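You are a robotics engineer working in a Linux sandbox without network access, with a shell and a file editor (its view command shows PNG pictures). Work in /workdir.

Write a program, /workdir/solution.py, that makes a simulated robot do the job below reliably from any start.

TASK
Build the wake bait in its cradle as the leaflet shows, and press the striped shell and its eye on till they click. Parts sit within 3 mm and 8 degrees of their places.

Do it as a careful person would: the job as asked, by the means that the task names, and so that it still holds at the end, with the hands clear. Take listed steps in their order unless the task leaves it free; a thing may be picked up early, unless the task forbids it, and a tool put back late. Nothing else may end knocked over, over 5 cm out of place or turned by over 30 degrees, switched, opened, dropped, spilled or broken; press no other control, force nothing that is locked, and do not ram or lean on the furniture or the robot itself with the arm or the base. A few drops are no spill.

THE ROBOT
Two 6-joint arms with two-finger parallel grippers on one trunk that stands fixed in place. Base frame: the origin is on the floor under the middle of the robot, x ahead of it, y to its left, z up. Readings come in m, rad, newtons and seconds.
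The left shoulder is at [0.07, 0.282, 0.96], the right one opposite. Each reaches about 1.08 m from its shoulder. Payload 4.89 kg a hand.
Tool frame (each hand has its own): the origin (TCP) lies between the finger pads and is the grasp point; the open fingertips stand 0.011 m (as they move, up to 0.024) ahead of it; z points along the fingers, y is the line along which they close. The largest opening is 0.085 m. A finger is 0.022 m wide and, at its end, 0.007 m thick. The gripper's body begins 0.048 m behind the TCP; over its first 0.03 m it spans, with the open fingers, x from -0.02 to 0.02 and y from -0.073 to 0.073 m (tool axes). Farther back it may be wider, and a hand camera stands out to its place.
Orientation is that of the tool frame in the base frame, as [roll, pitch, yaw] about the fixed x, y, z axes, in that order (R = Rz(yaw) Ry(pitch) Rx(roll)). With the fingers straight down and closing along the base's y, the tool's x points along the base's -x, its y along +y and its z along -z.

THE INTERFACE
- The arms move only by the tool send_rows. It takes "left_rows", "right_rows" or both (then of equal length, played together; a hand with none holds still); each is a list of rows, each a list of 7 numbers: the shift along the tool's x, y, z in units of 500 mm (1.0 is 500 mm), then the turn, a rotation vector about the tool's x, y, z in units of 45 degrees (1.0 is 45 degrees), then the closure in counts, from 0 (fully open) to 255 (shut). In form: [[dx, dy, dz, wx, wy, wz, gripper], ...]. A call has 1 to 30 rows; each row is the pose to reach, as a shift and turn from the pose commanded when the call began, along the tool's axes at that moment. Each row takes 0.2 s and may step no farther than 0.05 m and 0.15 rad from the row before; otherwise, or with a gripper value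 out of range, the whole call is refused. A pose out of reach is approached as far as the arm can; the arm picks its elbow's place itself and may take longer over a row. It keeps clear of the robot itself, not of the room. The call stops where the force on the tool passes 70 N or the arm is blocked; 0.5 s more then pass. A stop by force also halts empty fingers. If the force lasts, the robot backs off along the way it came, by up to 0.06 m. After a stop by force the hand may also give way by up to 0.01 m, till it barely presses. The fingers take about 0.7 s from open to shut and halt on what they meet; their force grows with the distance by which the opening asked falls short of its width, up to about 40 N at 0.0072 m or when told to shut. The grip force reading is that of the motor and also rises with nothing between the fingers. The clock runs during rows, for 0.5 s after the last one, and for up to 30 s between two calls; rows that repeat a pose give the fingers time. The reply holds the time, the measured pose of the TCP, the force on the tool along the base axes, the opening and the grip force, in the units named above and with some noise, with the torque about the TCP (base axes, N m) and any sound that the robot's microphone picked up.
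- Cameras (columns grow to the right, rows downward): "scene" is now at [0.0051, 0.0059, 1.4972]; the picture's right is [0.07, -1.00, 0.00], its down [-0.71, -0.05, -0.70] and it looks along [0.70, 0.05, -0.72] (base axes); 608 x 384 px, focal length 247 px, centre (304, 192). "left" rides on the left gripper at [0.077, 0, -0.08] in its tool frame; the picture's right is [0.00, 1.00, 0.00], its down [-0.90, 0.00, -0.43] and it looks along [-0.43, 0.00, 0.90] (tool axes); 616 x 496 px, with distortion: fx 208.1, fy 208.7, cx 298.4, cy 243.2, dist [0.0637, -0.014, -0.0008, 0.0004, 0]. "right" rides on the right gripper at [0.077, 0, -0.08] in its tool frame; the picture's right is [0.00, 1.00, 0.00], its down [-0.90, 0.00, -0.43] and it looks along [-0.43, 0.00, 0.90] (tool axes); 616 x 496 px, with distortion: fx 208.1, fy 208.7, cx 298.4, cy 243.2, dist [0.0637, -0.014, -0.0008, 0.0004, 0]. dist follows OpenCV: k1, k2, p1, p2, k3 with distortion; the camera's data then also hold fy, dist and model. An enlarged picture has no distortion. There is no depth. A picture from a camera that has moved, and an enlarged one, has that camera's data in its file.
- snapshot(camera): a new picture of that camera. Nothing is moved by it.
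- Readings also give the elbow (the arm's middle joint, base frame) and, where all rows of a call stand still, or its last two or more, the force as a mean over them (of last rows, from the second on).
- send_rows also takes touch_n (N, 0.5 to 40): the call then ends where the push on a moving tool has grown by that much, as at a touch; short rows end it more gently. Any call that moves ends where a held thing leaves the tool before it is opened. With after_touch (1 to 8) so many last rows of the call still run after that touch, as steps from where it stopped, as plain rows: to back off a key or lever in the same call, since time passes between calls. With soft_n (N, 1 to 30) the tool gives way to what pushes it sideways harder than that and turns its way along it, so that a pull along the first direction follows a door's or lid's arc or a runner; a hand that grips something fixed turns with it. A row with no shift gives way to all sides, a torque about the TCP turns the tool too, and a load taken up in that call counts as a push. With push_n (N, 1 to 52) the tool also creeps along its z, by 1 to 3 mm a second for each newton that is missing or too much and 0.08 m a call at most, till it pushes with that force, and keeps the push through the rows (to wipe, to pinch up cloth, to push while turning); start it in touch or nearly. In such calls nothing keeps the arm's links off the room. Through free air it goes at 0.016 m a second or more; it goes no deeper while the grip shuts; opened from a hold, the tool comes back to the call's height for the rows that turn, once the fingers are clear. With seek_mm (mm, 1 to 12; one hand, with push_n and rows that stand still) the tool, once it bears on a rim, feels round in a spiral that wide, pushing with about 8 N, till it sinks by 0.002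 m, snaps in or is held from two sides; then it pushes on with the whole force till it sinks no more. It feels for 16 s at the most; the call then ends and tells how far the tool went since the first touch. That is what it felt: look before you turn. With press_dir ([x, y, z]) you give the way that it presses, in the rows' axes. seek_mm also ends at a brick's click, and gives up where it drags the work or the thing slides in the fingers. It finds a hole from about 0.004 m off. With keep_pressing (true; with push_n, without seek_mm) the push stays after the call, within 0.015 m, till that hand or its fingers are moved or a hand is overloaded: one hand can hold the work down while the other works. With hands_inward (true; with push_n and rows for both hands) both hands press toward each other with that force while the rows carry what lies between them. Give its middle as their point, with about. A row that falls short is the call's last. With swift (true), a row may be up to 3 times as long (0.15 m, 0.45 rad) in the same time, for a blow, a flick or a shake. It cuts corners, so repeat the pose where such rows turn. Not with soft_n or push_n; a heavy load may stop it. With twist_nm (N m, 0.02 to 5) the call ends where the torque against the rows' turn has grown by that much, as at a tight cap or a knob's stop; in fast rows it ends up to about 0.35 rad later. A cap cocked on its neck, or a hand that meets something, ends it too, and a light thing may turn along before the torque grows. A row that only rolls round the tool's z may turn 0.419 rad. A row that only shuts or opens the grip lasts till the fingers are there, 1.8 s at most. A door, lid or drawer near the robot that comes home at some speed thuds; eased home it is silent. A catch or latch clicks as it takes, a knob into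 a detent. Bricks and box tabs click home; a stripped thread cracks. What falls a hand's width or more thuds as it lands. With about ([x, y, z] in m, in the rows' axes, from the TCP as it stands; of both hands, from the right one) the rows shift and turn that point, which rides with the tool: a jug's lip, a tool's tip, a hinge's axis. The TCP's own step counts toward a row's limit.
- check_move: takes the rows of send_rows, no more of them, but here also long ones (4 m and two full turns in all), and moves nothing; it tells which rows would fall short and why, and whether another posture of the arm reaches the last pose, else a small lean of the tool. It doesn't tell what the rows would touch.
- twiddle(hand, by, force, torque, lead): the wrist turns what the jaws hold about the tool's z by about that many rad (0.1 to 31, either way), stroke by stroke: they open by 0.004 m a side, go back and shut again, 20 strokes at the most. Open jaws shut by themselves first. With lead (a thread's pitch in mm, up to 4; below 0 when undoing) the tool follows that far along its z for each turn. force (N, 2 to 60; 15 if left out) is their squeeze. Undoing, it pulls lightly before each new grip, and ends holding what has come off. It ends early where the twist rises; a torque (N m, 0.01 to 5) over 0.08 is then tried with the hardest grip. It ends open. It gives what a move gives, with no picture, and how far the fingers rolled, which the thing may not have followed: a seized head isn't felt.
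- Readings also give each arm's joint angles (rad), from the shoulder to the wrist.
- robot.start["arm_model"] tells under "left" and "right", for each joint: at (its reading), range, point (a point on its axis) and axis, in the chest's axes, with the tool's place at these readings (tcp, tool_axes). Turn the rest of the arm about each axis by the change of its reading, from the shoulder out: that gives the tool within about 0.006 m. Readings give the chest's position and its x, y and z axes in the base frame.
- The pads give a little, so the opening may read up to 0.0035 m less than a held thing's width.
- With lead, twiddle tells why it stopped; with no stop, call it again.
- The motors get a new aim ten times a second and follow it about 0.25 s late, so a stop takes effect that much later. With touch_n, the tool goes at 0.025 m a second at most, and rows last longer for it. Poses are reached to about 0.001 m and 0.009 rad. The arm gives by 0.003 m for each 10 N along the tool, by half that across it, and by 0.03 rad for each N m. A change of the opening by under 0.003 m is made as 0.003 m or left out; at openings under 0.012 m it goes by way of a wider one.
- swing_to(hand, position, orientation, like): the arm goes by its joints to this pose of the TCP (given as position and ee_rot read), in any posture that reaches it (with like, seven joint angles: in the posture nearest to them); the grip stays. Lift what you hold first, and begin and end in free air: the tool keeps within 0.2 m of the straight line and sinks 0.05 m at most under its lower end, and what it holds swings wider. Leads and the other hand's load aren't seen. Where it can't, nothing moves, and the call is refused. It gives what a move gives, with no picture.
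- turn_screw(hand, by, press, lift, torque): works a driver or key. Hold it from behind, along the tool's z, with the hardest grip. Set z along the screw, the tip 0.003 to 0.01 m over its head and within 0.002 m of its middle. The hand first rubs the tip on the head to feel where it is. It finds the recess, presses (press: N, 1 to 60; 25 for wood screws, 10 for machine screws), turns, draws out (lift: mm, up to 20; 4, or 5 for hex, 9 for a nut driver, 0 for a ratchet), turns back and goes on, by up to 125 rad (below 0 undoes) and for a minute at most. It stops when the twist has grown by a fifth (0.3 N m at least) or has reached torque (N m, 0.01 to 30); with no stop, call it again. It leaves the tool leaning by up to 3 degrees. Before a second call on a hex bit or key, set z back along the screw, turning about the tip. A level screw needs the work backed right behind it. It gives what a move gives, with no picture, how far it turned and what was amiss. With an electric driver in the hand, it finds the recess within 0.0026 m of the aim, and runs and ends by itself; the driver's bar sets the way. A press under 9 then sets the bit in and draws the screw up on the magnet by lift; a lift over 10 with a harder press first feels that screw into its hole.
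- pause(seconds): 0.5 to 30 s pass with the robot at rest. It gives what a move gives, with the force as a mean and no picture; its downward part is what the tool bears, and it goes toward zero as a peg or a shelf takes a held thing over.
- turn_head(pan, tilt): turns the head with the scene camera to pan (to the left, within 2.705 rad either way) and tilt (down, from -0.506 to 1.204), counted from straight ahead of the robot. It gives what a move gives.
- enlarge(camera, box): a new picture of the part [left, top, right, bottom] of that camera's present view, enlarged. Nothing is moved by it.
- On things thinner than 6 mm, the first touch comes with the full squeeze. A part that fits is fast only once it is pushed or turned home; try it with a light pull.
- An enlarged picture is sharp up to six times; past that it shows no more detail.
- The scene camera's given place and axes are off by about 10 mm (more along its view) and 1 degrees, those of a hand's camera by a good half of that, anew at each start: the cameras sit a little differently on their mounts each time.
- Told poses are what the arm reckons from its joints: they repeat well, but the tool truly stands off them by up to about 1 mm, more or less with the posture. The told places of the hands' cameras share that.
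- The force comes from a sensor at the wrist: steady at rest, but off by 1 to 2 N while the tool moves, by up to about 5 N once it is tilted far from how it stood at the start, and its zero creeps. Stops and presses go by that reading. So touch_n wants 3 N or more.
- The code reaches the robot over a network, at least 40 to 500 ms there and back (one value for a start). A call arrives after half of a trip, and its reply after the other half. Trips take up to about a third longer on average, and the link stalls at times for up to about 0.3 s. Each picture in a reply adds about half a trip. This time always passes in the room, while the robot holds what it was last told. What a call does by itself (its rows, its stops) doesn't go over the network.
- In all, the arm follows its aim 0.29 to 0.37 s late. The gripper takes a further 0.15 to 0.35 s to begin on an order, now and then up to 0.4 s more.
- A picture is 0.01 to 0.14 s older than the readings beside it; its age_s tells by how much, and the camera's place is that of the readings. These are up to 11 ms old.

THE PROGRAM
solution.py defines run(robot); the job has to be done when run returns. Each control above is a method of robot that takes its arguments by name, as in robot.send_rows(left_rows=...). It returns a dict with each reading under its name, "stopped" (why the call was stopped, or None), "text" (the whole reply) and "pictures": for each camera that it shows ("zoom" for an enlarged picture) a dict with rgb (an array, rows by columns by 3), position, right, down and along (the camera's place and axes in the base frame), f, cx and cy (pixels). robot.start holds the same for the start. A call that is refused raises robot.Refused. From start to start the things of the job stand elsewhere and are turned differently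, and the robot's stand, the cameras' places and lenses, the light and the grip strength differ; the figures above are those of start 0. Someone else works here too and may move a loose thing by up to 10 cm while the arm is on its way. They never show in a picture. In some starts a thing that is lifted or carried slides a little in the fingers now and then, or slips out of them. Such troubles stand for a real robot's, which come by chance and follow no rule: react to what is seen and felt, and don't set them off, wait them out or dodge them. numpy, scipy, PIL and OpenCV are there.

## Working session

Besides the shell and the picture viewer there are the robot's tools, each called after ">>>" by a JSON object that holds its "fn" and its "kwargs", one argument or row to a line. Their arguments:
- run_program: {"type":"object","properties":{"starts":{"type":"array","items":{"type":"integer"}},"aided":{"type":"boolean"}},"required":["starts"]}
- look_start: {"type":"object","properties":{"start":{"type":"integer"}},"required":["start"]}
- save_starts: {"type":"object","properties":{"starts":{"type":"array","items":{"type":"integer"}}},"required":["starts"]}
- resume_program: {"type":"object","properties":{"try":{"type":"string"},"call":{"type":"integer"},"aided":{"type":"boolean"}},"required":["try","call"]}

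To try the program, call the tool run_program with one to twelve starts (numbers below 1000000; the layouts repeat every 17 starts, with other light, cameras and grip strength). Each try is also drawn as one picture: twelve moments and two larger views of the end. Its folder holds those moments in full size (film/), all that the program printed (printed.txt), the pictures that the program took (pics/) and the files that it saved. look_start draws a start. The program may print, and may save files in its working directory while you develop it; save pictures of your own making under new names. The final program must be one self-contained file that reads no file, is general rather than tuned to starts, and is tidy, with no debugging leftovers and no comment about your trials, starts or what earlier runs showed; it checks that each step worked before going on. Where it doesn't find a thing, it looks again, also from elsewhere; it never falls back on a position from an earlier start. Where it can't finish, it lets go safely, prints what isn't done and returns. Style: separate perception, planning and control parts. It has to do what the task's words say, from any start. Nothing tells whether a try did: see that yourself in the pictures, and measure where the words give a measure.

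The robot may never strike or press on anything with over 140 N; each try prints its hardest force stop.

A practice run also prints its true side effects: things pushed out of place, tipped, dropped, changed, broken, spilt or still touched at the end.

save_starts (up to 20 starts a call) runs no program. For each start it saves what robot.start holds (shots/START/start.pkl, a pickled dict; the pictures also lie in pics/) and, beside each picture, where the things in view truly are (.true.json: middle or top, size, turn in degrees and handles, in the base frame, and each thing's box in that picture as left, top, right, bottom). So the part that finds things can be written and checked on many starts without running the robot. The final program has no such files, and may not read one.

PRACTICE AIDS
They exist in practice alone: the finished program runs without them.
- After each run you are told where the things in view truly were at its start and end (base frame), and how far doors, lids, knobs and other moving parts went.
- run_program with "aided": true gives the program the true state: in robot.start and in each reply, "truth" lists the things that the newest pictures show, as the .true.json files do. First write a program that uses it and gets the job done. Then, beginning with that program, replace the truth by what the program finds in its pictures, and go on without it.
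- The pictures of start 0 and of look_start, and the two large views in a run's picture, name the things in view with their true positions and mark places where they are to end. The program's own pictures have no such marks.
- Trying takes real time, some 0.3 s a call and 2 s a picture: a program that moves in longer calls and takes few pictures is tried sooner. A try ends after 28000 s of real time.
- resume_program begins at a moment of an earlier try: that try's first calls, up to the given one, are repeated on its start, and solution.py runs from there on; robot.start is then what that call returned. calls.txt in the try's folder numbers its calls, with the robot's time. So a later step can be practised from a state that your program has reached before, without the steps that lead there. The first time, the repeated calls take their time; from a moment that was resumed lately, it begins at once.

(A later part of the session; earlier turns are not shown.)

```bash
cd /workdir; cat src/70_arm.py src/80_crew.py src/82_survey.py
```

```text
# ======================================================================================
# Control: one arm
# ======================================================================================

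class Slip(Trouble):
    """What a hand held has left it."""

    def __init__(self, arm):
        super().__init__(f"a part slipped out of the {arm.side} hand")
        self.arm = arm


class Arm:
    """One arm with its gripper and camera."""

    SHIFT_GRAIN, TURN_GRAIN = MM, np.radians(0.5)       # the arm takes its aims in steps of this size

    def __init__(self, robot, side):
        self.robot, self.side = robot, side
        model, chest = robot.start["arm_model"][side], np.array(robot.start["chest position"])
        self.kin = Kinematics(model, chest)
        self.camera = HandCamera(robot.start["pictures"][side], pose(model["tcp"] + chest, np.transpose(model["tool_axes"])))
        self.home = pose([0.42, np.sign(self.kin.base[1]) * 0.45, 1.08]) @ DOWN
        self.closure, self.load, self.heard = 0, None, ""
        self.drift = np.eye(4)      # from the tool's pose as read to its pose as the last picture tells it
        self.read(robot.start)

    @property
    def tool(self):
        return self.reading @ self.drift

    def read(self, reply):
        rot = Rotation.from_euler("xyz", reply[f"{self.side}_ee_rot"]).as_matrix()
        self.reading, self.opening = pose(reply[f"{self.side}_position"], rot), reply[f"{self.side}_gripper_width"]

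    def call(self, control, **arguments):
        try:
            reply = getattr(self.robot, control)(**arguments)
        except self.robot.Refused as refusal:
            raise Trouble(str(refusal)) from refusal
        self.heard += str(reply.get("heard") or "")
        return reply

    def play(self, poses, **options):
        """Send tool poses as rows; returns whether the call ended at a touch."""
        steps = self.drift @ inv(self.tool) @ np.asarray(poses) @ inv(self.drift)
        rows = np.c_[place(steps) / 0.5, rotvec(steps) / (np.pi / 4), np.full(len(steps), self.closure)]
        reply = self.call("send_rows", **{f"{self.side}_rows": rows.tolist()}, **options)
        self.read(reply)
        stopped = reply["stopped"] or ""
        if "left the tool" in stopped:
            raise Slip(self)
        if stopped and "as was asked" not in stopped:
            raise Surprise(f"the {self.side} hand was stopped: {stopped}")
        return bool(stopped)

    def follow(self, poses):
        """Follow a path through free air and come to rest at its end."""
        for part in np.array_split([*poses, poses[-1]], len(poses) // 24 + 1):
            self.play(part)
            if distance(self.tool, part[-1]) > 8 * MM:
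                raise Trouble(f"the {self.side} hand fell short of its way")

    def glide(self, goal, step=0.012):
        """Go straight to a pose. Out of a push the hand lags behind its aim, so it may take more than one call."""
        for _ in range(4):
            self.play([*self.kin.between(self.tool, goal, step, 0.1)[:28], goal])
            if distance(self.tool, goal) < 1.8 * MM:
                return
        raise Trouble(f"the {self.side} hand does not reach its aim")

    def rise_to(self, height):
        if height > self.tool[2, 3] + MM:
            self.glide(shift(z=height - self.tool[2, 3]) @ self.tool, 0.008)

    @contextlib.contextmanager
    def dipping(self, extra=0.0):
        """Whatever happens meanwhile, the hand afterwards rises straight to its present height, or by some extra more."""
        height = self.tool[2, 3] + extra
        try:
            yield
        finally:
            self.rise_to(height)

    def line_up(self, goal, points):
        """Bring some points of the tool's frame over their places, more finely than the grain of the arm's aims."""
        def miss(tools):
            offsets = apply(tools, points) - apply(goal, points)
            offsets[..., 2] -= offsets[..., 2].mean(-1, keepdims=True)
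            return np.hypot(np.sqrt((offsets ** 2).sum(-1).mean(-1)), 0.015 * np.linalg.norm(rotvec(tools @ inv(goal)), axis=-1))

        for _ in range(4):
            turns = np.round(rotvec(goal @ inv(self.tool)) / self.TURN_GRAIN) + corners(*[range(-2, 3)] * 3)
            rot = (turn(turns * self.TURN_GRAIN) @ self.tool)[:, :3, :3]
            way = apply(goal, points).mean(0) - rot @ points.mean(0) - place(self.tool)
            options = pose(place(self.tool) + np.round(way / self.SHIFT_GRAIN) * self.SHIFT_GRAIN, rot)
            if miss(self.tool) < miss(options).min() + 0.1 * MM and distance(self.tool, goal) < 2 * MM:
                return
            self.play([options[miss(options).argmin()]] * 2)

    def feel(self, goal, step, newtons=TOUCH):
        """Go straight toward a pose until the tool touches something; returns whether it did."""
        poses = [*self.kin.between(self.tool, goal, step, 0.05), goal]
        return any(self.play(part, touch_n=newtons) for part in np.array_split(poses, len(poses) // 31 + 1))

    def lower(self, depth, step):
        return self.feel(shift(z=-depth) @ self.tool, step)

    def push(self, newtons):
        self.play([self.tool] * 6, push_n=newtons)

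    def wipe(self, move, newtons):
        """Make a level move while pressing down."""
        way = self.kin.between(self.tool, pose(move) @ self.tool, 5 * MM, 0.1)
        self.play([self.tool, *way, way[-1]], push_n=newtons, press_dir=(-self.reading[2, :3]).tolist())

    def jaws(self, opening):
        closure = int(np.clip(round(255 * (1 - opening / FULL_OPENING)), 0, 255))
        if closure != self.closure:
            self.closure = closure
            self.play([self.tool] * 2)

    def look(self, target, span):
        """A picture of the given width around a point."""
        picture = self.call("enlarge", camera=self.side, box=self.camera.frame(self.tool, target, span))["pictures"]["zoom"]
        self.drift = inv(self.reading) @ camera_pose(picture) @ inv(self.camera.told_mount)
        return View(picture, self.camera, hand_solids(self.tool, self.opening))


# ======================================================================================
# Control: both arms at the bench
# ======================================================================================

class Crew:
    """The two arms, of which one works while the other waits at home."""

    def __init__(self, arms, bench):
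        self.arms, self.bench = arms, bench
        self.planner = Planner([arm.kin for arm in arms], [arm.home for arm in arms], bench)

    def partner(self, arm):
        return self.arms[arm is self.arms[0]]

    def holder(self):
        return next((arm for arm in self.arms if arm.load), None)

    def heard_click(self):
        """Whether something has snapped in since this was last asked."""
        clicked = any("snap" in arm.heard for arm in self.arms)
        for arm in self.arms:
            arm.heard = ""
        return clicked

    def travel(self, arm, goal, alone=True):
        """Move a hand through free air, by way of its home if there is no other way.

        A hand that cannot even get home feels its way up, so that it may from there.
        """
        other = self.partner(arm)
        if alone:
            self.park(other)
        load = apply(arm.load.held, arm.load.shape.bulk[::3]) if arm.load else np.zeros((1, 3))
        path = functools.partial(plan_path, arm.kin, opening=arm.opening, terrain=self.planner.terrain(),
                                 other=arm_cloud(other.kin, other.tool, other.opening), load=load)
        for stops in ([goal], [arm.home, goal]):
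            legs = [path(a, b) for a, b in zip([arm.tool, *stops], stops)]
            if all(leg is not None for leg in legs):
                return arm.follow(np.vstack(legs))
        if legs[0] is None:
            arm.feel(arm.kin.raised(arm.tool, min(arm.tool[2, 3] + 0.06, arm.home[2, 3])), 3 * MM)
        raise Trouble(f"there is no free way for the {arm.side} hand")

    def park(self, arm):
        if distance(arm.tool, arm.home) > 0.02:
            self.travel(arm, arm.home, alone=False)

    def view(self, target, direction, reach, span, arm=None, yaw=None, bearing=0.12):
        """A picture of a point from about this direction and distance, by the arm that is best placed for it."""
        options = []
        for each in [arm] if arm else self.arms:
            tool, cost = plan_view(each.kin, each.camera.mount, each.kin.split(each.tool)[1] if yaw is None else yaw,
                                   target, direction, reach, self.planner.terrain(), bearing)
            crowding = 2 * ramp(np.linalg.norm((target - place(self.partner(each).home))[:2]), 0.42, 0.28)
            options.append((cost + crowding + 0.8 * (distance(each.tool, each.home) < 0.02), tool, each))
        _, tool, arm = cheaper(*options)
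        if tool is None:
            raise Trouble("no camera can get a view there")
        self.travel(arm, tool)
        arm.jaws(FULL_OPENING)
        return arm.look(target, span)


# ======================================================================================
# Control: looking
# ======================================================================================

SEEN, SURE = 0.4, 0.6       # the supports from which a fit is believed where a thing is expected, and anywhere


def sight_cradle(robot):
    """The cradle's rough pose, from the head's camera."""
    rows, columns = robot.start["pictures"]["scene"]["rgb"].shape[:2]
    middle = [columns // 4, rows // 4, 3 * columns // 4, 3 * rows // 4]
    for pan, tilt in ((0, 0.75), (0.35, 0.75), (-0.35, 0.75), (0, 0.5), (0, 1.0)):
        robot.turn_head(pan=pan, tilt=tilt)
        view = View(robot.enlarge(camera="scene", box=middle)["pictures"]["zoom"])
        found = find_large(CRADLE, [view], Grid((0.8, 0), (0.5, 0.7), 4 * MM), USUAL_HEIGHT, 15)
        if found.support > SEEN:
            return level(found.pose)
    raise Trouble("the cradle is not to be seen")


class Surveyor:
    """Takes the pictures that keep the knowledge of the bench up to date."""

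    # Azimuth and angle of the camera, yaw of the hand and bearing of the target, for the left arm.
    CALIBRATION_VIEWS = ((0, 0, 0, 0.1), (3.1, 0.6, -0.6, 0.35), (1.9, 0.6, 1.0, 0.3),
                         (0, 0, 1.6, 0.0), (1.5, 0.4, 2.8, 0.3), (-2.3, 0.5, -1.6, 0.1))
    CLOSE_VIEWS = ((0, 0.15), (2.2, 0.55), (-2.2, 0.55))
    SWEEPS = ((5, 3, 0.3), (7, 4, 0.22))        # pictures along and across the board, and their distance
    SEARCHES = ((5, 2), (150, 6))               # spots tried for each missing part, and close looks that may be in vain

    def __init__(self, crew):
        self.crew, self.bench = crew, crew.bench
        self.decoys = []        # poses at which a close look showed no part

    def cradle_in(self, view):
        return find_large(CRADLE, [view], Grid(place(self.bench.cradle), 0.3, 2 * MM), self.bench.cradle[2, 3], 20)

    def circle_cradle(self, arm):
        """Fits and sightings of the cradle from several sides."""
        bench, side, sightings, mounts = self.bench, np.sign(arm.kin.base[1]), [], []
        found = self.cradle_in(self.crew.view(place(bench.cradle), Z, 0.34, 0.5, arm))
        if found.support > SEEN:
            bench.move_cradle(level(found.pose))
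        for azimuth, angle, yaw, bearing in self.CALIBRATION_VIEWS:
            view = self.crew.view(place(bench.cradle), slanted(side * azimuth, angle), 0.27, 0.31, arm, side * yaw, bearing)
            found = self.cradle_in(view)
            sightings.append((found, sighting(view, found.pose)))
            mounts.append(place(inv(arm.reading) @ view.told))
        arm.camera.told_mount[:3, 3] = np.mean(mounts, 0)
        return sightings

    def calibrate(self):
        """Find the cradle exactly, and with it how each hand's camera sits and sees colours."""
        seen = [each for arm in self.crew.arms for each in self.circle_cradle(arm)]
        best = max((found for found, _ in seen), key=lambda found: found.support).pose
        sightings = [each for found, each in seen if found.support > 0.55 and found.pose[:3, 0] @ best[:3, 0] > 0.99]
        views = [view for view, *_ in sightings]
        if min(sum(view.lens is arm.camera for view in views) for arm in self.crew.arms) < 4:
            raise Trouble("the hands' cameras do not see the cradle well")
        cradle, scatter = calibrate(sightings, level(best))
        if scatter > 3.5 * MM:
            for arm in self.crew.arms:
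                arm.camera.correction = np.eye(4)
            raise Trouble("the pictures do not agree on where the cradle is")
        self.bench.move_cradle(cradle)
        ring = corners((-0.14, 0.14), (-0.08, 0.08), (-PLATE_HEIGHT,))[[0, 2, 3, 1]]
        self.match_colours(views, apply(cradle, trace(ring, 5 * MM)[0]))

    @staticmethod
    def match_colours(views, points_on_board):
        for lens in {view.lens for view in views}:
            lens.board_colour = median_colour([view for view in views if view.lens is lens], points_on_board)

    def find_board(self):
        middle = place(self.bench.cradle) - PLATE_HEIGHT * Z
        views = []
        for arm in self.crew.arms[::-1]:
            views.append(self.crew.view(middle, Z, 0.42, 0.9, arm, bearing=0.3))
            found = find_large(BOARD, views, Grid(middle, 0.6, 5 * MM), middle[2], 1)
            if found.support > SEEN:
                return self.bench.lay_out(shift(z=middle[2] - found.pose[2, 3]) @ level(found.pose))
        raise Trouble("the board is not to be seen")

    def sweep(self, along, across, reach):
        """Overlapping pictures of the board and its surroundings."""
        board = self.bench.board
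        spots = [(x, y, 0) for i, y in enumerate(np.linspace(0.29, -0.29, along) * np.sign(board[1, 1]))
                 for x in np.linspace(-0.143, 0.143, across)[::(-1) ** i]]
        views = [self.crew.view(spot, Z, reach, 1.6 * reach) for spot in apply(board, spots)]
        self.match_colours(views, apply(board, corners(np.linspace(-0.16, 0.16, 17), np.linspace(-0.27, 0.27, 28), (0,))))
        return views

    def take_stock(self):
        """Map the bench afresh and find the loose parts, with a closer sweep if any is missing.

        A doubtful find is taken only where there is no other part for the next step.
        """
        bench, doubtful = self.bench, []
        for sweep in self.SWEEPS:
            doubtful += self.search(sweep)
            if not any(bench.missing(step.shape) for step in STEPS):
                break
        for part in sorted(doubtful, key=self.prospect, reverse=True):
            if part.shape is bench.pending()[0].shape and all(other.shape is not part.shape for other in bench.loose):
                self.enter(part)
        bench.stale = False

    def search(self, sweep):
        """Enter all that one sweep shows; returns the doubtful finds."""
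        known, doubtful = [part for part in self.bench.loose if part.support > SURE], []
        sheets = self.map_bench(self.sweep(*sweep))
        for depth, patience in self.SEARCHES:
            doubtful += self.find_small_parts(self.hints(sheets, depth), known, patience)
        self.search_seats()
        return doubtful

    def prospect(self, find):
        """The promise of a find, which fades with each close look there that was in vain."""
        return find.promise * 0.6 ** sum(distance(find.pose, decoy) < 9 * MM for decoy in self.decoys)

    def find_large_things(self, views):
        bench = self.bench
        grid = Grid(place(bench.board), (0.3, 0.41), 3 * MM)
        on_board = grid.footprint(apply(bench.board, BOARD_EDGE), 0.04)
        plate = find_large(PLATE, views, grid, bench.board[2, 3] + PLATE_HEIGHT, 1, on_board)
        if plate.support > SEEN:
            bench.move_cradle(max(level(plate.pose) @ spins(2), key=lambda at: at[:3, 0] @ bench.cradle[:3, 0]))
        for shape, height in ((POCKETED, SHELL_DEPTH), (STRIPED, 4 * MM)):
            for floor in (0, PLATE_HEIGHT, PLATE_HEIGHT + SHELL_DEPTH) if bench.missing(shape) else ():
                found = find_large(shape, views, grid, bench.board[2, 3] + floor + height, 3 if floor == 0 else 15, on_board)
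                if found.support > SEEN:
                    bench.add(found)
                    break

    def map_bench(self, views):
        """Enter the large things; returns the views laid onto the bench."""
        bench = self.bench
        bench.loose = []
        self.find_large_things(views)
        bench.furnish(views)
        return [Sheet(view, bench.grid, bench.board[2, 3] + 10 * MM) for view in views]

    def hints(self, sheets, depth):
        """What may be the small parts that are missing, the likeliest first; depth is the count of spots tried for each."""
        bench, ground = self.bench, self.bench.ground()
        allowed = bench.open_to_search(ground)
        counts = {kind: depth * sum(map(bench.missing, kind)) for kind in KINDS}
        hints = [hint for kind in KINDS if counts[kind] for hint in candidates(kind, sheets, bench.grid, ground, allowed, counts[kind])]
        return sorted(hints, key=self.prospect, reverse=True)

    def find_small_parts(self, hints, known, patience):
        """Enter the known parts that are still in their places and look closely at the other hints; returns the doubtful finds."""
        misses = []
        for hint in hints:
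            kind, spot = kind_of(hint.shape), place(hint.pose)
            if self.bench.occupied(hint.pose) or not any(map(self.bench.missing, kind)):
                continue
            same = [part for part in known if part.shape in kind and distance(part.pose, hint.pose) < 3.5 * MM]
            if same:
                self.enter(same[0])
            elif len(misses) < patience:
                found = self.identify(kind, self.close_views(spot), spot)
                if not (found and found.support > SURE and self.enter(found)):
                    misses.append(found)
                    self.decoys.append(hint.pose)
        return [found for found in misses if found and found.support > SEEN]

    def search_seats(self):
        """Look whether a small part that is missing has fallen into an open seat."""
        bench = self.bench
        for step in bench.pending() if LOWER_SHELL in bench.built else ():
            if step.shape is bench.pending()[0].shape and step.shape not in SHELLS and bench.missing(step.shape):
                self.enter(self.confirm(step.shape, bench.seat(step), self.close_views(place(bench.seat(step)))))

    def enter(self, part):
        """Enter a part that was found unless it is one too many or known already; returns whether it was."""
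        new = part is not None and self.bench.missing(part.shape) and (part.shape in SHELLS or not self.bench.occupied(part.pose))
        if new:
            self.bench.add(part)
        return new

    def close_views(self, spot, reach=0.2, span=0.11):
        return [self.crew.view(spot, slanted(*direction), reach, span) for direction in self.CLOSE_VIEWS]

    def identify(self, kind, views, spot):
        return close_up(kind, views, spot, self.bench.ground()[self.bench.grid.index(spot)])

    def confirm(self, shape, at, views):
        """The fit of a part if it is about where it is thought to be."""
        found = refit(shape, at, views, (3, 1.5, 0.8), (3, 3, 3, 6, 6, 10), self.bench.blockers())
        return found if found.support > SURE else None

    def find_again(self, part):
        """Look at a part that was handled; if it is not there, the whole bench has to be searched."""
        spot = place(part.pose)
        views = self.close_views(spot, 0.26, 0.32) if part.shape in SHELLS else self.close_views(spot)
        self.bench.loose.remove(part)
        found = self.confirm(part.shape, part.pose, views)
        if found is None and part.shape in SHELLS:
            found = find_large(part.shape, views, Grid(spot, 0.2, 2 * MM), spot[2], 15)
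        elif found is None:
            found = self.identify(kind_of(part.shape), views, spot)
        if not (found and found.support > SURE and self.enter(found)):
            self.bench.stale = True

    def refit_base(self, arm, step):
        """Fit what a part goes into from where the hand is, so that the arm's errors of posture drop out."""
        bench = self.bench
        shape, at = bench.base()
        blockers = bench.blockers(but=UPPER_SHELL if shape is STRIPED else LOWER_SHELL)
        blockers += [(solid, arm.tool @ arm.load.held) for solid in arm.load.shape.solids]
        view = arm.look(place(bench.seat(step)), 0.24 if step.shape in SHELLS else 0.11)
        found = fit(shape, at, [view], (4, 2, 1, 0.6), (3, 3, 0.8, 0.5 if shape is CRADLE else 2.5, 0.5, 2), blockers, at)
        if found.support < SEEN:
            if shape is POCKETED:
                bench.doubt(LOWER_SHELL)
            raise Surprise(f"the {shape.name} is not where it was")
        if step.shape is EYE:
            view = arm.look(apply(found.pose, SOCKET), 0.05)
            socket = fit(EYE_SOCKET, found.pose, [view], (1.2, 0.6), (1.5, 1.5, 0.2, 0.2, 0.1, 0.1), blockers, at)
            found = socket if socket.support > SEEN else found
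        bench.move_base(found.pose)

    def sits(self, step, at, views):
        """Whether the views show a part in its seat."""
        bench = self.bench
        found = refit(step.shape, at, views, (2, 1, 0.6), (1.5, 1.5, 2, 3, 3, 5), bench.blockers(but=step), bench.lure)
        sits = found.support > (SURE if step is LOWER_SHELL else SEEN) and bench.seated(step, found.pose)
        if sits and step is LOWER_SHELL:
            bench.lure = found.pose
        return sits

    def inspect(self):
        """Before the lure is shut, look whether its parts are still in their seats; returns whether all could be judged."""
        bench = self.bench
        views = self.close_views(place(bench.lure), 0.22, 0.24)
        for step in sorted(bench.built, key=STEPS.index):
            if not self.sits(step, bench.seat(step), views):
                bench.doubt(step)
                if step is LOWER_SHELL:
                    return False
        return True
```

```bash
cd /workdir; cat src/86_fitter.py src/40_world.py
```

```text
# ======================================================================================
# Control: handling the parts
# ======================================================================================

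def span_for(shape):
    """The width of a picture that shows a part well."""
    return max(0.06, 1.2 * shape.size)


def squeezed(width):
    """The opening to ask for that grips a width firmly."""
    return 0.95 * width - 5 * MM


class Fitter:
    """Picks parts up, passes them on, puts them in and presses them home, and checks each of these."""

    # Offsets at which a part is tried, the first measure toward the camera, whose sight is least sure that way.
    SEARCH = 0.7 * MM * np.array([(0, 0), (1, 0), (-1, 0), (2, 0), (-2, 0), (0.5, 1), (-0.5, -1), (-0.5, 1), (0.5, -1),
                                  (3, 0), (-3, 0), (0, 2), (0, -2)])
    PUSHES = (10, 16, 24, 32, 40, 46, 52)

    def __init__(self, crew, surveyor):
        self.crew, self.surveyor, self.bench, self.planner = crew, surveyor, crew.bench, crew.planner
        self.vain_presses = 0       # since a part was last picked up

    def approach(self, arm, part, stance):
        """Hover over a loose part and take a last look at it; returns the stance's pose corrected by that look."""
        lift = shift(z=self.planner.headroom(self.crew.arms.index(arm), part, stance))
        self.planner.shunned.append(stance.tool)
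        arm.jaws(stance.opening)
        self.crew.travel(arm, shift(z=7 * MM) @ lift @ stance.tool)
        part.support = 0
        view = arm.look(place(part.pose), span_for(part.shape))
        seen = fit(part.shape, part.pose, [view], (3, 1.5, 0.8, 0.5), (2.5, 2.5, 0.7, 2, 2, 4), self.bench.blockers())
        if seen.support < SEEN or distance(seen.pose, part.pose) > 4 * MM:
            raise Trouble(f"the {part.shape.name} is not where it was")
        goal, part.pose = seen.pose @ inv(part.pose) @ stance.tool, seen.pose
        arm.glide(lift @ goal)
        return goal

    @staticmethod
    def reach_in(arm, goal):
        if arm.feel(goal, 2 * MM) and distance(arm.tool, goal) > 2.5 * MM:
            raise Trouble(f"something is in the way of the {arm.side} hand")

    @staticmethod
    def close_on(arm, stance):
        arm.jaws(squeezed(stance.width))
        narrowest = (stance.width + max(squeezed(stance.width), 0)) / 2
        if not narrowest < arm.opening < stance.width + 3 * MM:
            amiss = "nothing" if arm.opening <= narrowest else "something too wide"
            arm.jaws(stance.opening)
            raise Trouble(f"the {arm.side} hand closed on {amiss}")

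    def pick(self, arm, part, stance):
        """Grip a part and lift it; for a flat one the fingertips go right down onto what it lies on.

        A shell's roll is hard to see, so one that does not lie on the bare board is only lifted to be laid there.
        """
        goal = self.approach(arm, part, stance)
        flat = np.ptp(apply(part.pose, part.shape.bulk)[:, 2]) < 6 * MM
        tries = int(self.bench.lies_flat(part)) if part.shape in SHELLS else Load.tries
        with arm.dipping():
            self.reach_in(arm, shift(z=-2 * MM * flat) @ goal)
            self.close_on(arm, stance)
            self.bench.loose.remove(part)
            held = shift(*place(inv(arm.tool) @ goal) * [1, 0, 1]) @ inv(goal) @ part.pose
            arm.load, self.vain_presses = Load(part.shape, held, stance.width, tries), 0
            arm.rise_to(goal[2, 3] + 0.035)
        self.regard(arm)
        self.planner.shunned.pop()

    @staticmethod
    def regard(arm, depth_slack=1.0):
        """Look how the part sits in the hand; returns whether it has stayed as it was."""
        load = arm.load
        view = arm.look(place(arm.tool @ load.held), span_for(load.shape))
        found = in_hand(load.shape, load.held, arm.tool, view, depth_slack)
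        if found.support < 0.35:
            load.tries -= 1
            raise Trouble(f"the {load.shape.name} is not to be seen in the {arm.side} hand")
        before, load.held = load.held, inv(arm.tool) @ found.pose
        return np.linalg.norm(apply(before, load.shape.bulk) - apply(load.held, load.shape.bulk), axis=1).max() < 2.5 * MM

    def let_go(self, arm, opening, at):
        """Open the hand; until it is seen, the part counts as lying at the given pose."""
        shape, arm.load = arm.load.shape, None
        self.bench.add(Fit(shape, at, 0))
        arm.jaws(opening)
        return self.bench.loose[-1]

    def write_off(self, arm):
        """Note that what a hand held has fallen down."""
        if arm.load:
            shape, at, arm.load = arm.load.shape, arm.tool @ arm.load.held, None
            floor = self.bench.ground()[self.bench.grid.index(place(at))]
            self.bench.add(Fit(shape, shift(z=floor - lowest(shape, at)) @ at, 0))

    def set_down(self, arm):
        stance = self.planner.aside(self.crew.arms.index(arm), arm.tool, arm.load)
        if stance is None:
            raise Trouble(f"there is no room to set the {arm.load.shape.name} down")
        self.planner.given_up.append(arm.load.width)
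        self.crew.travel(arm, shift(z=0.035) @ stance.tool)
        with arm.dipping():
            arm.lower(0.041, 1.5 * MM)
            self.let_go(arm, stance.opening, arm.tool @ arm.load.held)

    def rake(self, arm, part, stance, pull):
        """Draw a shell along with the fingertips."""
        goal = self.approach(arm, part, stance)
        with arm.dipping(7 * MM):
            self.reach_in(arm, goal)
            part.pose = pose(pull) @ part.pose
            arm.feel(pose(pull) @ goal, 3 * MM, 12)
            arm.glide(pose(-3 * MM * unit(pull)) @ arm.tool)

    def drag(self, arm, part, stance, move):
        """Slide a part along under the fingertips."""
        goal = self.approach(arm, part, stance)
        arm.jaws(stance.width)
        with arm.dipping(7 * MM):
            if arm.feel(shift(z=-6 * MM) @ goal, MM) and distance(arm.tool, goal) < 6 * MM:
                part.pose = pose(move) @ part.pose
                arm.wipe(move, 5)

    def hand_over(self, giver, route):
        taker, load = self.crew.partner(giver), giver.load
        giving, taking = self.planner.meeting(route)
        self.crew.travel(giver, giving.tool)
        if not self.regard(giver):
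            return
        load.tries -= 1
        grip, part = route.handover[1].tool, giver.tool @ load.held
        taker.jaws(taking.opening)
        self.crew.travel(taker, part @ grip @ shift(z=-BACK_OFF), alone=False)
        try:
            taker.glide(part @ grip @ shift(z=-0.025))
            view = taker.look(place(part), span_for(load.shape))
            seen = fit(load.shape, part, [view], (2.4, 1.2, 0.6), (1.2, 1.2, 1.2, 1, 1, 1), hand_solids(giver.tool, giver.opening))
            part = seen.pose if seen.support > SEEN else part
            taker.line_up(part @ grip @ shift(z=-0.02), tip_reach(taking.width) * Z[None])
            self.reach_in(taker, taker.tool @ shift(z=0.02))
            self.close_on(taker, taking)
            giver.load, taker.load = None, Load(load.shape, inv(grip), taking.width, load.tries + 1)
            giver.jaws(giving.opening)
        finally:
            empty = taker if giver.load else giver
            empty.glide(empty.tool @ shift(z=-BACK_OFF), 0.008)
        self.regard(taker, depth_slack=3)

    def insert(self, arm, step, stance):
        bench, load = self.bench, arm.load
        placing = inv(bench.seat(step)) @ stance.part
        self.crew.travel(arm, self.planner.lookout(self.crew.arms.index(arm), step, stance))
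        if not self.regard(arm):
            return
        self.surveyor.refit_base(arm, step)
        load.tries -= 1
        seat = bench.seat(step)
        goal = seat @ placing @ inv(load.held)
        arm.glide(shift(z=arm.tool[2, 3] - goal[2, 3]) @ goal, 0.02)
        with arm.dipping():
            self.seek(arm, step, goal, placing[2, 3])
            part = self.let_go(arm, stance.opening, seat @ pose(rot=placing[:3, :3]))
        if self.surveyor.sits(step, part.pose, [arm.look(place(seat), span_for(step.shape))]):
            bench.build(step, part)

    def seek(self, arm, step, goal, lift):
        """Lower a part into its seat, which lies by the lift under its goal; where it stalls, try a little to the side."""
        seat = self.bench.seat(step)
        points = apply(inv(goal) @ shift(z=lift) @ seat, LEADING_POINTS[step.shape])
        above = shift(z=step.entry + 2.5 * MM - lift) @ goal
        arm.glide(above, 0.006)
        for offset in self.SEARCH[:9 if step.shape in SHELLS else None]:
            arm.line_up(pose(level(goal)[:3, :2] @ offset) @ above, points)
            arm.lower(round(arm.tool[2, 3] - goal[2, 3] + (0.5 if step.drop else 2) * MM, 3), MM)
            if arm.tool[2, 3] - goal[2, 3] + lift < step.sunk:
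                return
            arm.rise_to(above[2, 3])
        raise Trouble(f"the {step.name} does not go in")

    def press(self, step):
        """Press a part home with the shut fingertips, harder and harder until it clicks; one that stands too high is not forced."""
        crown = apply(self.bench.seat(step) @ inv(step.seat), step.crown)
        hand, tool = self.planner.pressing(crown)
        arm = self.crew.arms[hand]
        self.crew.travel(arm, shift(z=0.025) @ tool)
        arm.jaws(0)
        with arm.dipping():
            arm.glide(shift(z=8 * MM) @ tool)
            ready = arm.lower(13 * MM, MM) and apply(arm.tool, fingertips(0, 0))[:, 2].min() < crown[2] + 2.2 * MM
            for newtons in self.PUSHES if ready else ():
                arm.push(newtons)
                if self.crew.heard_click():
                    return self.bench.clicked.append(step)
        self.vain_presses += 1
        self.bench.doubt(step)
        raise Trouble(f"the {step.name} does not click")


# ======================================================================================
# Perception: what is known of the bench
# ======================================================================================

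class Bench:
    """The cradle, the board, what stands around them, the loose parts, and the parts that are built in.

    A loose part whose support is 0 has not been seen since it was last handled.
    """

    def __init__(self, cradle):
        self.cradle, self.lure = cradle, cradle @ shift(z=SHELL_DEPTH)
        self.board = shift(*cradle[:2, 3], cradle[2, 3] - PLATE_HEIGHT)
        self.grid = Grid(place(cradle), 0.5, 10 * MM)
        self.flat = np.full(self.grid.size[::-1], self.table, np.float32)
        self.fixed = self.flat + CLUTTER_HEIGHT
        self.loose, self.built, self.clicked = [], [], []
        self.stale = True

    @property
    def table(self):
        return self.board[2, 3] - BOARD_HEIGHT

    def move_cradle(self, cradle):
        self.cradle, self.lure = cradle, cradle @ inv(self.cradle) @ self.lure

    def lay_out(self, board):
        """Map the board and the table around it."""
        self.board = board
        self.grid = Grid(place(board), (np.ptp(apply(board, BOARD_EDGE)[:, :2], axis=0) / 2 + 0.13).round(3), MM)
        self.flat = np.where(self.under(BOARD, board), board[2, 3], self.table).astype(np.float32)
        self.fixed = self.flat + CLUTTER_HEIGHT

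    def furnish(self, views):
        """Map the stands on the board and the large things around it."""
        covered = self.under(BOARD, self.board, 6 * MM) | self.under(CRADLE, self.cradle, 8 * MM)
        for part in self.loose:
            covered |= self.under(part.shape, part.pose, 10 * MM)
        taken = clutter(bare_table(views, self.grid, self.board) | covered, self.grid) & ~covered
        behind = np.arange(self.grid.size[0]) > self.grid.cells(apply(self.board, BOARD_EDGE))[:, 0].max()
        wooden = stands(views, self.grid, self.board)
        for shape, at in self.things():
            if shape in SHELLS:
                wooden &= ~self.under(shape, at, 8 * MM)
        self.fixed = self.flat + (taken * np.where(behind, LEAFLET_HEIGHT, CLUTTER_HEIGHT) + wooden * FIXTURE_HEIGHT).astype(np.float32)

    def under(self, shape, at, margin=0.0):
        return self.grid.footprint(apply(at, shape.bulk), margin)

    def seat(self, step):
        """Where a part rests in the lure; one that has still to be pressed home stands a little proud."""
        return self.lure @ shift(z=MM * (step.crown is not None and step not in self.clicked)) @ step.seat

    def seated(self, step, at):
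        """Whether a pose is that of a part in its seat."""
        return distance(at, self.seat(step)) < 2.4 * MM and askew(step.shape, self.seat(step), at) < np.radians(6.5)

    def lies_flat(self, part):
        """Whether a part has the bare board under all of it."""
        return (abs(self.heights(part)[self.under(part.shape, part.pose)] - self.board[2, 3]) > MM).mean() < 0.02

    def over_cradle(self, part):
        return (self.under(CRADLE, self.cradle) & self.under(part.shape, part.pose)).any()

    def hemmed_in(self, part):
        """Whether one of the large things around the board is within a hand's width of a part."""
        return (self.fixed - self.flat)[self.under(part.shape, part.pose, 0.07)].max() > 2 * FIXTURE_HEIGHT

    def base(self):
        """The shape that the next part goes into, with its pose made level at its proper height."""
        shape, at, height = CRADLE, self.cradle, PLATE_HEIGHT
        for step in (LOWER_SHELL, UPPER_SHELL):
            if step in self.built:
                shape, at = step.shape, self.seat(step)
                height = PLATE_HEIGHT + SHELL_DEPTH + distance(at, self.lure)
        return shape, shift(z=self.board[2, 3] + height - at[2, 3]) @ level(at)

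    def move_base(self, at):
        shape, _ = self.base()
        if shape is CRADLE:
            self.move_cradle(level(at))
        else:
            self.lure = at @ inv(self.seat(UPPER_SHELL if shape is STRIPED else LOWER_SHELL)) @ self.lure

    def blockers(self, but=None):
        """The bodies of the parts that are built in, as they block a view."""
        return [(solid, self.seat(step)) for step in self.built if step is not but for solid in step.shape.solids]

    def pending(self):
        return [step for step in STEPS if step not in (self.built if step.crown is None else self.clicked)]

    def things(self):
        """The shapes on the board with their poses."""
        return ([(CRADLE, self.cradle)] + [(step.shape, self.seat(step)) for step in self.built]
                + [(part.shape, part.pose) for part in self.loose])

    def heaped(self, heights, things):
        heights = heights.copy()
        for shape, at in things:
            for body in shape.bodies:
                cells, tops = body.roof(at, self.grid)
                heights[cells] = np.maximum(heights[cells], tops)
        return heights

    def ground(self):
        """The heights of the surfaces on which a small part may lie."""
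        plate = np.where(self.under(CRADLE, self.cradle), self.cradle[2, 3], self.flat).astype(np.float32)
        return self.heaped(plate, [thing for thing in self.things() if thing[0] is POCKETED])

    def floor_under(self, part):
        """The height of the surface on which a part rests, its stand left aside."""
        points = apply(part.pose, part.shape.bulk)
        levels = self.ground()[self.grid.index(points)]
        return max(levels[levels < points[:, 2].min() + 3 * MM], default=self.table)

    def open_to_search(self, ground):
        """The cells where a small part may lie that is not yet known."""
        allowed = self.fixed < ground + 2 * FIXTURE_HEIGHT
        allowed[:, :int(self.grid.cells(apply(self.board, BOARD_EDGE))[:, 0].min() - 60)] = False
        for peg in apply(self.cradle, PEGS):
            allowed &= ~self.grid.footprint(circle(8 * MM, peg))
        for shape, at in self.things()[1:]:
            for loop in POCKETS if shape is POCKETED else [shape.bulk]:
                allowed &= ~self.grid.footprint(apply(at, loop), 3 * MM)
        return allowed

    def add(self, part):
        """Enter a loose part; a ball that is well above the ground has a stand under it."""
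        bottom, floor = lowest(part.shape, part.pose), self.floor_under(part)
        if part.shape not in SHELLS:
            part.pose = settled(part.shape, part.pose, floor)
        if part.shape is BALL and bottom > floor + 6 * MM:
            self.fixed[self.grid.footprint(circle(5 * MM, place(part.pose)))] = bottom + 2 * MM
        self.loose.append(part)

    def build(self, step, part):
        self.loose.remove(part)
        self.built.append(step)

    def doubt(self, step):
        """Take a part that was built in for a loose one that has to be looked at."""
        self.built.remove(step)
        self.add(Fit(step.shape, self.seat(step), 0))

    def occupied(self, at):
        """Whether a known small part or a peg of the cradle takes up this place."""
        places = [place(where) for shape, where in self.things()[1:] if shape not in SHELLS]
        return np.linalg.norm([*places, *apply(self.cradle, PEGS + 8 * MM * Z)] - place(at), axis=1).min() < 9.5 * MM

    def missing(self, shape):
        """How many parts of a shape are neither built in nor known to lie about."""
        return sum(step.shape is shape for step in STEPS) - sum(each is shape for each, _ in self.things())

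    def heights(self, without=None, daring=0):
        """The height of everything but one loose part.

        The large things around the board are mapped on the safe side; daring (0 to 3) takes them for slimmer and lower.
        """
        rise = self.fixed - self.flat
        if daring:
            shrunk = cv2.erode(rise, self.grid.disc(3 * daring * MM)) * (1 - 0.12 * daring)
            rise = np.where(rise > 2 * FIXTURE_HEIGHT, shrunk, rise)
        if without is not None:
            rise[self.under(without.shape, without.pose, MM)] = 0
        return self.heaped(self.flat + rise, [thing for thing in self.things() if not without or thing[1] is not without.pose])
```

```bash
cd /workdir; cat src/30_view.py src/34_fit.py src/36_bench.py
```

```text
# ======================================================================================
# Perception: pictures
# ======================================================================================

BACKWARD_WARP = cv2.WARP_INVERSE_MAP | cv2.INTER_LINEAR


def camera_pose(picture):
    axes = np.transpose([picture["right"], picture["down"], picture["along"]])
    return pose(picture["position"], Rotation.from_matrix(axes).as_matrix())


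def ramp(value, zero, one):
    return np.clip((value - zero) / (one - zero), 0, 1)


def blur(image, sigma):
    return cv2.GaussianBlur(image, (0, 0), sigma)


def sample(image, pixels):
    """Image values between the pixels."""
    flat = np.ascontiguousarray(pixels.reshape(-1, pixels.shape[-2], 2), np.float32)
    values = cv2.remap(image, flat, None, cv2.INTER_LINEAR, borderMode=cv2.BORDER_REPLICATE)
    return values.reshape(pixels.shape[:-1] + image.shape[2:])


# Membership in a colour class, from red over green (a), green over blue (b) and brightness.
# All three are logarithmic and counted from the colour of the kit's board.
TINTS = {
    "blue": lambda a, b, light: ramp(a + b, -0.18, -0.3) * ramp(b, -0.06, -0.14),
    "board": lambda a, b, light: ramp(b, 0.13, 0.07) * ramp(light, 0.55, 0.35) * ramp(a - b, -0.3, -0.2) * ramp(a, 0.2, 0.1),
    "red": lambda a, b, light: ramp(a - 0.5 * b, 0.3, 0.55) * ramp(b, 0.8, 0.5),
    "brass": lambda a, b, light: ramp(b - 1.2 * a, 0.22, 0.42) * ramp(a, 0.06, 0.16) * ramp(a, 0.58, 0.43),
    "wood": lambda a, b, light: ramp(a, 0.14, 0.22) * ramp(a, 0.7, 0.5) * ramp(b, 0.18, 0.28) * ramp(b - 1.2 * a, 0.42, 0.22),
    "lime": lambda a, b, light: ramp(b - 1.5 * a, 0.16, 0.27) * ramp(a, -0.2, -0.1) * ramp(a, 0.2, 0.12) * ramp(b, 0.8, 0.6),
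    "paint": lambda a, b, light: ramp(b, 0.45, 0.7),
    "white": lambda a, b, light: ramp(light, 0.3, 0.55) * ramp(np.hypot(a - 0.07, b - 0.12), 0.22, 0.14),
    "grey": lambda a, b, light: ramp(np.hypot(a - 0.05, b - 0.07), 0.33, 0.2) * ramp(light, 0.8, 0.55),
}


class View:
    """A picture without distortion, with the pose of its camera. The images derived from it are kept for the last few views only."""

    def __init__(self, picture, lens=None, blockers=()):
        self.rgb, self.f = picture["rgb"], picture["f"]
        self.centre = np.array([picture["cx"], picture["cy"]]) - 0.5
        self.told, self.lens, self.blockers = camera_pose(picture), lens, list(blockers)

    @property
    def camera(self):
        return self.told @ self.lens.correction if self.lens else self.told

    @property
    def origin(self):
        return place(self.camera)

    def project(self, points):
        local = (points - self.origin) @ self.camera[:3, :3]
        return self.f * local[..., :2] / np.maximum(local[..., 2:], 1e-3) + self.centre

    def pixel_size(self, point):
        return max((point - self.origin) @ self.camera[:3, 2], 0.01) / self.f

    def inside(self, pixels, border=2):
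        return ((pixels >= border) & (pixels < np.array(self.rgb.shape[1::-1]) - 1 - border)).all(-1)

    def sees(self, points):
        pixels = self.project(points)
        return self.inside(pixels) & (sample(self.open, pixels[None])[0] > 0)

    def open(self):
        """1 where the camera's own hand is not in the way, else 0."""
        mask = np.ones(self.rgb.shape[:2], np.uint8)
        for solid, where in self.blockers:
            cv2.fillConvexPoly(mask, cv2.convexHull(self.project(apply(where, solid.points)).astype(np.int32)), 0)
        return cv2.erode(mask, np.ones((9, 9)))

    @property
    @functools.lru_cache(maxsize=4)
    def soft(self):
        return blur(self.rgb.astype(np.float32), 0.8)

    def colour(self):
        """Red over green, green over blue, and brightness, counted from the board's."""
        red, green, blue = cv2.split(np.log(self.soft + 10) - (self.lens.board_colour if self.lens else 0))
        return red - green, green - blue, green

    @functools.lru_cache(maxsize=4)
    def tint(self, name):
        return TINTS[name](*self.colour()).astype(np.float32)

    def overhead(self, image, grid, height):
        """An image of this view laid onto a level grid; not a number where the view does not reach."""
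        to_camera = self.camera[:3, :3].T @ np.c_[grid.cell * X, grid.cell * Y, grid.point(0, 0, height) - self.origin]
        to_pixels = np.array([[self.f, 0, self.centre[0]], [0, self.f, self.centre[1]], [0, 0, 1]])
        masked = image.astype(np.float32)
        masked[self.open == 0] = np.nan
        return cv2.warpPerspective(masked, to_pixels @ to_camera, grid.size, flags=BACKWARD_WARP, borderValue=[np.nan] * 3)


class HandCamera:
    """A hand's camera: its optics, its told mount, and the corrections found for its mount and colours."""

    def __init__(self, picture, tool):
        self.optics = {key: picture[key] for key in ("f", "fy", "cx", "cy", "dist")}
        self.size = np.array(picture["rgb"].shape[1::-1])
        self.told_mount = inv(tool) @ camera_pose(picture)
        self.correction = np.eye(4)
        self.board_colour = np.zeros(3, np.float32)

    @property
    def mount(self):
        return self.told_mount @ self.correction

    def frame(self, tool, target, span):
        """The box of the raw picture that shows the given width around a point."""
        local = apply(inv(tool @ self.mount), target)
        flat = local[:2] / local[2]
        square, optics = flat @ flat, self.optics
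        bend = 1 + optics["dist"][0] * square + optics["dist"][1] * square ** 2
        middle = flat * bend * [optics["f"], optics["fy"]] + [optics["cx"], optics["cy"]]
        half = self.size / 2 * np.clip(span * optics["f"] / local[2] / self.size[0], 1 / 6.1, 0.9)
        middle = np.clip(middle, half, self.size - half)
        return [int(round(v)) for v in (*(middle - half), *(middle + half))]


# ======================================================================================
# Perception: fitting shapes to edges
# ======================================================================================

@dataclass
class Marks:
    """Points on a thing's visible edges and lines in one view, with the edge's direction and the picture's direction across it."""
    points: np.ndarray
    along: np.ndarray
    across: np.ndarray
    kind: np.ndarray


SILHOUETTE, RIM, LINE = range(3)
POSTURE_ERROR = 0.7 * MM
ENOUGH_MARKS = 25


def marks(shape, at, view, step, blockers=()):
    viewpoint = apply(inv(at), view.origin)
    loops = [(solid.silhouette(viewpoint), SILHOUETTE, solid) for solid in shape.solids[:shape.outlined]]
    loops += [(loop, RIM, None) for loop, normal in shape.rims if unit(viewpoint - loop.mean(0)) @ normal > 0.15]
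    loops += [(loop, LINE, None) for loop in shape.lines]
    pieces = []
    for loop, kind, owner in loops:
        points, along = trace(loop, step)
        seen = np.ones(len(points), bool)
        for solid in shape.solids:
            if solid is not owner:
                seen &= ~solid.hides(points, viewpoint, 0.2 * MM if kind == SILHOUETTE else -0.2 * MM)
        pieces.append(np.c_[points, along, np.full(len(points), kind)][seen])
    table = np.vstack(pieces)
    points = apply(at, table[:, :3])
    pixels = view.project(points)
    along = unit(view.project(apply(at, table[:, :3] + 1e-4 * table[:, 3:6])) - pixels)
    seen = view.inside(pixels)
    for solid, where in (*view.blockers, *blockers):
        back = inv(where)
        seen &= ~solid.hides(apply(back, points), apply(back, view.origin), 0.6 * MM)
    return Marks(table[seen, :3], table[seen, 3:6], np.c_[-along[:, 1], along[:, 0]][seen], table[seen, 6].astype(int))


def probe(view, found, at, reach, tint=None, slip=0):
    """Search across each mark for its edge or line: where that lies in the picture, and how sure it is (0 to 1).

    From afar a line is a bright ridge; from close by it is a pair of edges.
    """
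    size = view.pixel_size(place(at))
    pixels = view.project(apply(at, found.points)) + slip / size
    reach = max(reach / size, 1.5)
    pitch, width = max(0.5, reach / 16), max(0.9, 0.6 * MM / size)
    offsets = np.arange(-np.ceil((reach + 3 * width) / pitch), np.ceil((reach + 3 * width) / pitch) + 1) * pitch
    comb = pixels[:, None] + offsets[:, None] * found.across[:, None]
    beside = found.across[:, None, ::-1] * [1.5, -1.5]
    profile = (sample(view.soft, comb + beside) + sample(view.soft, comb - beside)) / 2
    level = 30 + ndimage.gaussian_filter1d(profile.mean(2), 3 / pitch, axis=1)
    slope = ndimage.gaussian_filter1d(profile, max(0.8 / pitch, 1), axis=1, order=1)
    response = np.linalg.norm(slope, axis=2) / min(pitch, 0.8) / level
    if tint:
        inner = sample(view.tint(tint), comb - max(2.0, 0.5 * MM / size) * found.across[:, None])
        response *= np.where((found.kind == SILHOUETTE)[:, None], 0.1 + 0.9 * inner, 1)
    if size < WIRE_RADIUS / 3.2:
        half = round(WIRE_RADIUS / size / pitch)
        line = np.sqrt(np.roll(response, half, 1) * np.roll(response, -half, 1))
    else:
        line = -2 * ndimage.gaussian_filter1d(profile.mean(2), width / pitch, axis=1, order=2) * (width / pitch) ** 2 / level
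    response = np.where((found.kind == LINE)[:, None], line.clip(0), response)
    peaks = (response >= np.roll(response, 1, 1)) & (response >= np.roll(response, -1, 1)) & (abs(offsets) <= reach)
    best = (np.sqrt(response) * peaks * np.exp(-0.5 * (offsets / reach) ** 2)).argmax(1).clip(1, len(offsets) - 2)
    rows = np.arange(len(best))
    before, peak, after = (response[rows, best + i] for i in (-1, 0, 1))
    offset = offsets[best] + pitch * np.clip(0.5 * (before - after) / np.minimum(before - 2 * peak + after, -1e-9), -1, 1)
    sure = ramp(peak, 0.012, 0.05) * peaks[rows, best]
    return pixels + offset[:, None] * found.across, sure


def glint(view, point):
    """How far a small bright spot stands out near a point (0 to 1). It tells a steel ball from an empty pocket."""
    n = np.arange(-20, 21) * 0.35 * MM
    patch = sample(view.soft, view.project(point) + np.stack(np.meshgrid(n, n), -1) / view.pixel_size(point))
    disc = cv2.getStructuringElement(cv2.MORPH_ELLIPSE, (17, 17))
    peaks = cv2.morphologyEx(blur(np.log(patch.mean(2) + 10), 1), cv2.MORPH_TOPHAT, disc)
    return ramp(peaks[np.hypot(n, n[:, None]) < 4.5 * MM].max(), 0.15, 0.4)


@dataclass(eq=False)
class Fit:
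    """A thing's fitted pose, the share of its marks that the pictures bear out, and its score in a search."""
    shape: Shape
    pose: np.ndarray
    support: float
    likeness: float = 0.0

    @property
    def promise(self):
        return self.likeness * self.support


def fit(shape, at, views, reaches, slack, blockers=(), frame=np.eye(4)):
    """Fit a shape's pose to the edges in some views, which may each be a little off against the others.

    The search narrows through the reaches (mm). Slack tells how far the guess may be off,
    along (mm) and about (degrees) the axes of the frame.
    """
    guess, axes, slips = at, np.kron(np.eye(2), frame[:3, :3].T), np.zeros((len(views), 2))
    stiffness = block_diag(axes.T @ np.diag(1 / np.r_[np.array(slack[:3]) * MM, np.radians(slack[3:])] ** 2) @ axes,
                           np.eye(slips.size) / (POSTURE_ERROR if len(views) > 1 else 1e-6) ** 2)
    step = float(np.clip(np.ptp(shape.solids[0].points) / 70, 0.7 * MM, 1.6 * MM))
    votes = []
    for reach in np.array(reaches) * MM:
        tint = shape.tint if reach > 2.5 * MM else None
        clues = [(i, view, marks(shape, at, view, step, blockers)) for i, view in enumerate(views)]
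        clues = [(i, view, found, *probe(view, found, at, reach, tint, slips[i])) for i, view, found in clues if len(found.points) >= 10]
        if not clues:
            return Fit(shape, at, 0.0)
        for narrowing in (1, 0.7, 0.5, 0.3):
            matrix, votes = stiffness.copy(), []
            pull = stiffness @ np.r_[place(guess) - place(at), rotvec(guess @ inv(at)), -slips.ravel()]
            for i, view, found, edges, sure in clues:
                points, size = apply(at, found.points), view.pixel_size(place(at))
                pixels = view.project(points)
                miss = (((edges - pixels) * size - slips[i]) * found.across).sum(1)
                rate = np.stack([((view.project(points + 1e-5 * axis) - pixels) * found.across).sum(1)
                                 for axis in (X, Y, Z)], 1) * size / 1e-5
                rate = np.c_[rate, np.cross(points - place(at), rate), np.kron(np.eye(len(views))[i], found.across)]
                scale = max(reach * narrowing / 2, 0.6 * size, 0.08 * MM)
                weight = sure / (1 + (miss / scale) ** 2) ** 2 / (3 * scale) ** 2
                matrix += rate.T @ (rate * weight[:, None])
                pull += rate.T @ (miss * weight)
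                votes.append(sure * (abs(miss) < max(1.2 * size, 0.3 * MM)))
            change = np.linalg.solve(matrix, pull)
            at, slips = nudged(at, change[:6]), slips + change[6:].reshape(-1, 2)
    shine = np.median([glint(view, place(at)) for _, view, *_ in clues]) if shape is BALL else 1
    votes = np.concatenate(votes)
    return Fit(shape, at, float(votes.sum() / max(len(votes), ENOUGH_MARKS) * shine))


def refit(shape, at, views, *arguments, **options):
    """Fit a part near its last pose.

    A hanger's barrel fits without its wire, so the wire is also tried to the sides, unless all views show it edge-on.
    """
    sideways = shape is HANGER and any(abs(unit(view.origin - place(at)) @ at[:3, 2]) > 0.3 for view in views)
    fits = [fit(shape, at @ each, views, *arguments, **options) for each in turn(Z, (0, -0.2, 0.2, -0.4, 0.4)[:5 if sideways else 1])]
    return max(fits, key=lambda each: each.support + 0.05 * (each is fits[0]))


def sighting(view, cradle):
    """The cradle's marks in a view, with the places in the picture where they were found."""
    found = marks(CRADLE, cradle, view, 2 * MM)
    edges, sure = probe(view, found, cradle, 0.8 * MM)
    return view, found.points[sure > 0.5], found.across[sure > 0.5], edges[sure > 0.5]


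def calibrate(sightings, guess):
    """Correct the hand cameras' mounts so that all sightings agree on a level cradle.

    Each view may be a little off, as the arm is. Returns the cradle's pose and how far the worst view is off.
    """
    lenses = list(dict.fromkeys(view.lens for view, *_ in sightings))

    def split(change):
        steps, slips = np.split(change[4:], [6 * len(lenses)])
        return nudged(guess, np.r_[change[:3], 0, 0, change[3]]), steps.reshape(-1, 6), slips.reshape(-1, 3)

    def misses(change):
        at, steps, slips = split(change)
        for lens, step in zip(lenses, steps):
            lens.correction = nudged(np.eye(4), step)
        out = [((view.project(apply(at, points) + slip) - edges) * across).sum(1) * view.pixel_size(place(at)) / (0.3 * MM)
               for (view, points, across, edges), slip in zip(sightings, slips)]
        return np.concatenate(out + [steps.ravel() / 0.015, slips.ravel() / POSTURE_ERROR])

    cradle, _, slips = split(least_squares(misses, np.zeros(4 + 6 * len(lenses) + 3 * len(sightings)), x_scale=MM).x)
    return cradle, np.linalg.norm(slips, axis=1).max()


# ======================================================================================
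# Perception: the bench and the large things on it
# ======================================================================================

def consensus(layers, least=1):
    """The mean of overhead images where at least so many views reach, else 0."""
    count = total = 0
    for layer in layers:
        reached = np.isfinite(layer)
        count, total = count + reached.astype(np.uint8), total + np.where(reached, layer, 0)
    return np.where(count >= least, total / np.maximum(count, 1), 0).astype(np.float32)


def morphed(mask, operation, disc):
    return cv2.morphologyEx(mask.astype(np.uint8), operation, disc) > 0


def find_large(shape, views, grid, height, slack, allowed=True):
    """Fit the board, the cradle or a shell where its outline best holds its colour; the slack is that of its height."""
    colour = consensus(view.overhead(view.tint(shape.tint), grid, height) for view in views)
    body = shape.solids[0].points
    stencil, turns, scores = Grid((0, 0), (np.ptp(body) // grid.cell // 1.5 + 6) * grid.cell, grid.cell), spins(90)[:45], []
    for at in turns:
        inside, grown = (stencil.footprint(apply(at, body), margin) for margin in (0, 15 * MM))
        kernel = inside / inside.sum() - 0.7 * (grown & ~inside) / (grown & ~inside).sum()
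        scores.append(cv2.filter2D(colour, -1, kernel, borderType=cv2.BORDER_CONSTANT) * allowed)
    i, row, column = np.unravel_index(np.argmax(scores), np.shape(scores))
    guess = pose(grid.point(column, row, height)) @ turns[i]
    reaches = [reach for reach in (12, 6, 3, 1.5, 0.8) if reach * MM > 0.8 * views[0].pixel_size(place(guess))]
    fits = [fit(shape, guess @ flip, views, reaches, (20, 20, slack, slack / 4, slack / 4, 10)) for flip in spins(2)]
    return max(fits, key=lambda each: each.support)


def median_colour(views, points):
    """The logarithmic colour that most of the points show."""
    colours = np.vstack([sample(view.soft, view.project(points)[None])[0][view.sees(points)] for view in views])
    return np.log(np.median(colours, 0) + 10)


def stands(views, grid, board):
    """The cells on which the wooden stands are; the lip counts with the stand that it hides."""
    layers = [consensus((view.overhead(view.tint("wood") + view.tint("lime"), grid, board[2, 3] + height) for view in views), 2)
              for height in (0.5 * FIXTURE_HEIGHT, 0.9 * FIXTURE_HEIGHT)]
    mask = morphed((np.max(layers, 0) > 0.65) & grid.footprint(apply(board, BOARD_EDGE)), cv2.MORPH_OPEN, grid.disc(2 * MM))
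    return morphed(mask, cv2.MORPH_CLOSE, grid.disc(3 * MM))


def bare_table(views, grid, board):
    """The cells where the views show the same green as right around the board."""
    rim = trace(apply(board, BOARD_EDGE + np.sign(BOARD_EDGE) * 15 * MM), 5 * MM)[0] - BOARD_HEIGHT * Z

    def greenness(view):
        a, b, light = view.colour()
        colour = blur(np.dstack([(b - a) / 2, light]), 2.5)
        green, light = cv2.split(colour - np.median(sample(colour, view.project(rim[view.sees(rim)])[None])[0], 0))
        return view.overhead(ramp(abs(green), 0.026, 0.018) * ramp(light, -0.6, -0.4), grid, rim[0, 2])

    return consensus(greenness(view) for view in views if view.sees(rim).sum() > 20) > 0.4


def clutter(free, grid):
    """The cells of the large things that stand on the table, from those that are seen to be free."""
    free = morphed(free, cv2.MORPH_OPEN, grid.disc(4 * MM))
    front = np.argmax(free.mean(0) > 0.3)
    taken = ~free & (np.arange(free.shape[1]) > front)
    return morphed(morphed(taken, cv2.MORPH_OPEN, grid.disc(18 * MM)), cv2.MORPH_DILATE, grid.disc(2 * MM))
```

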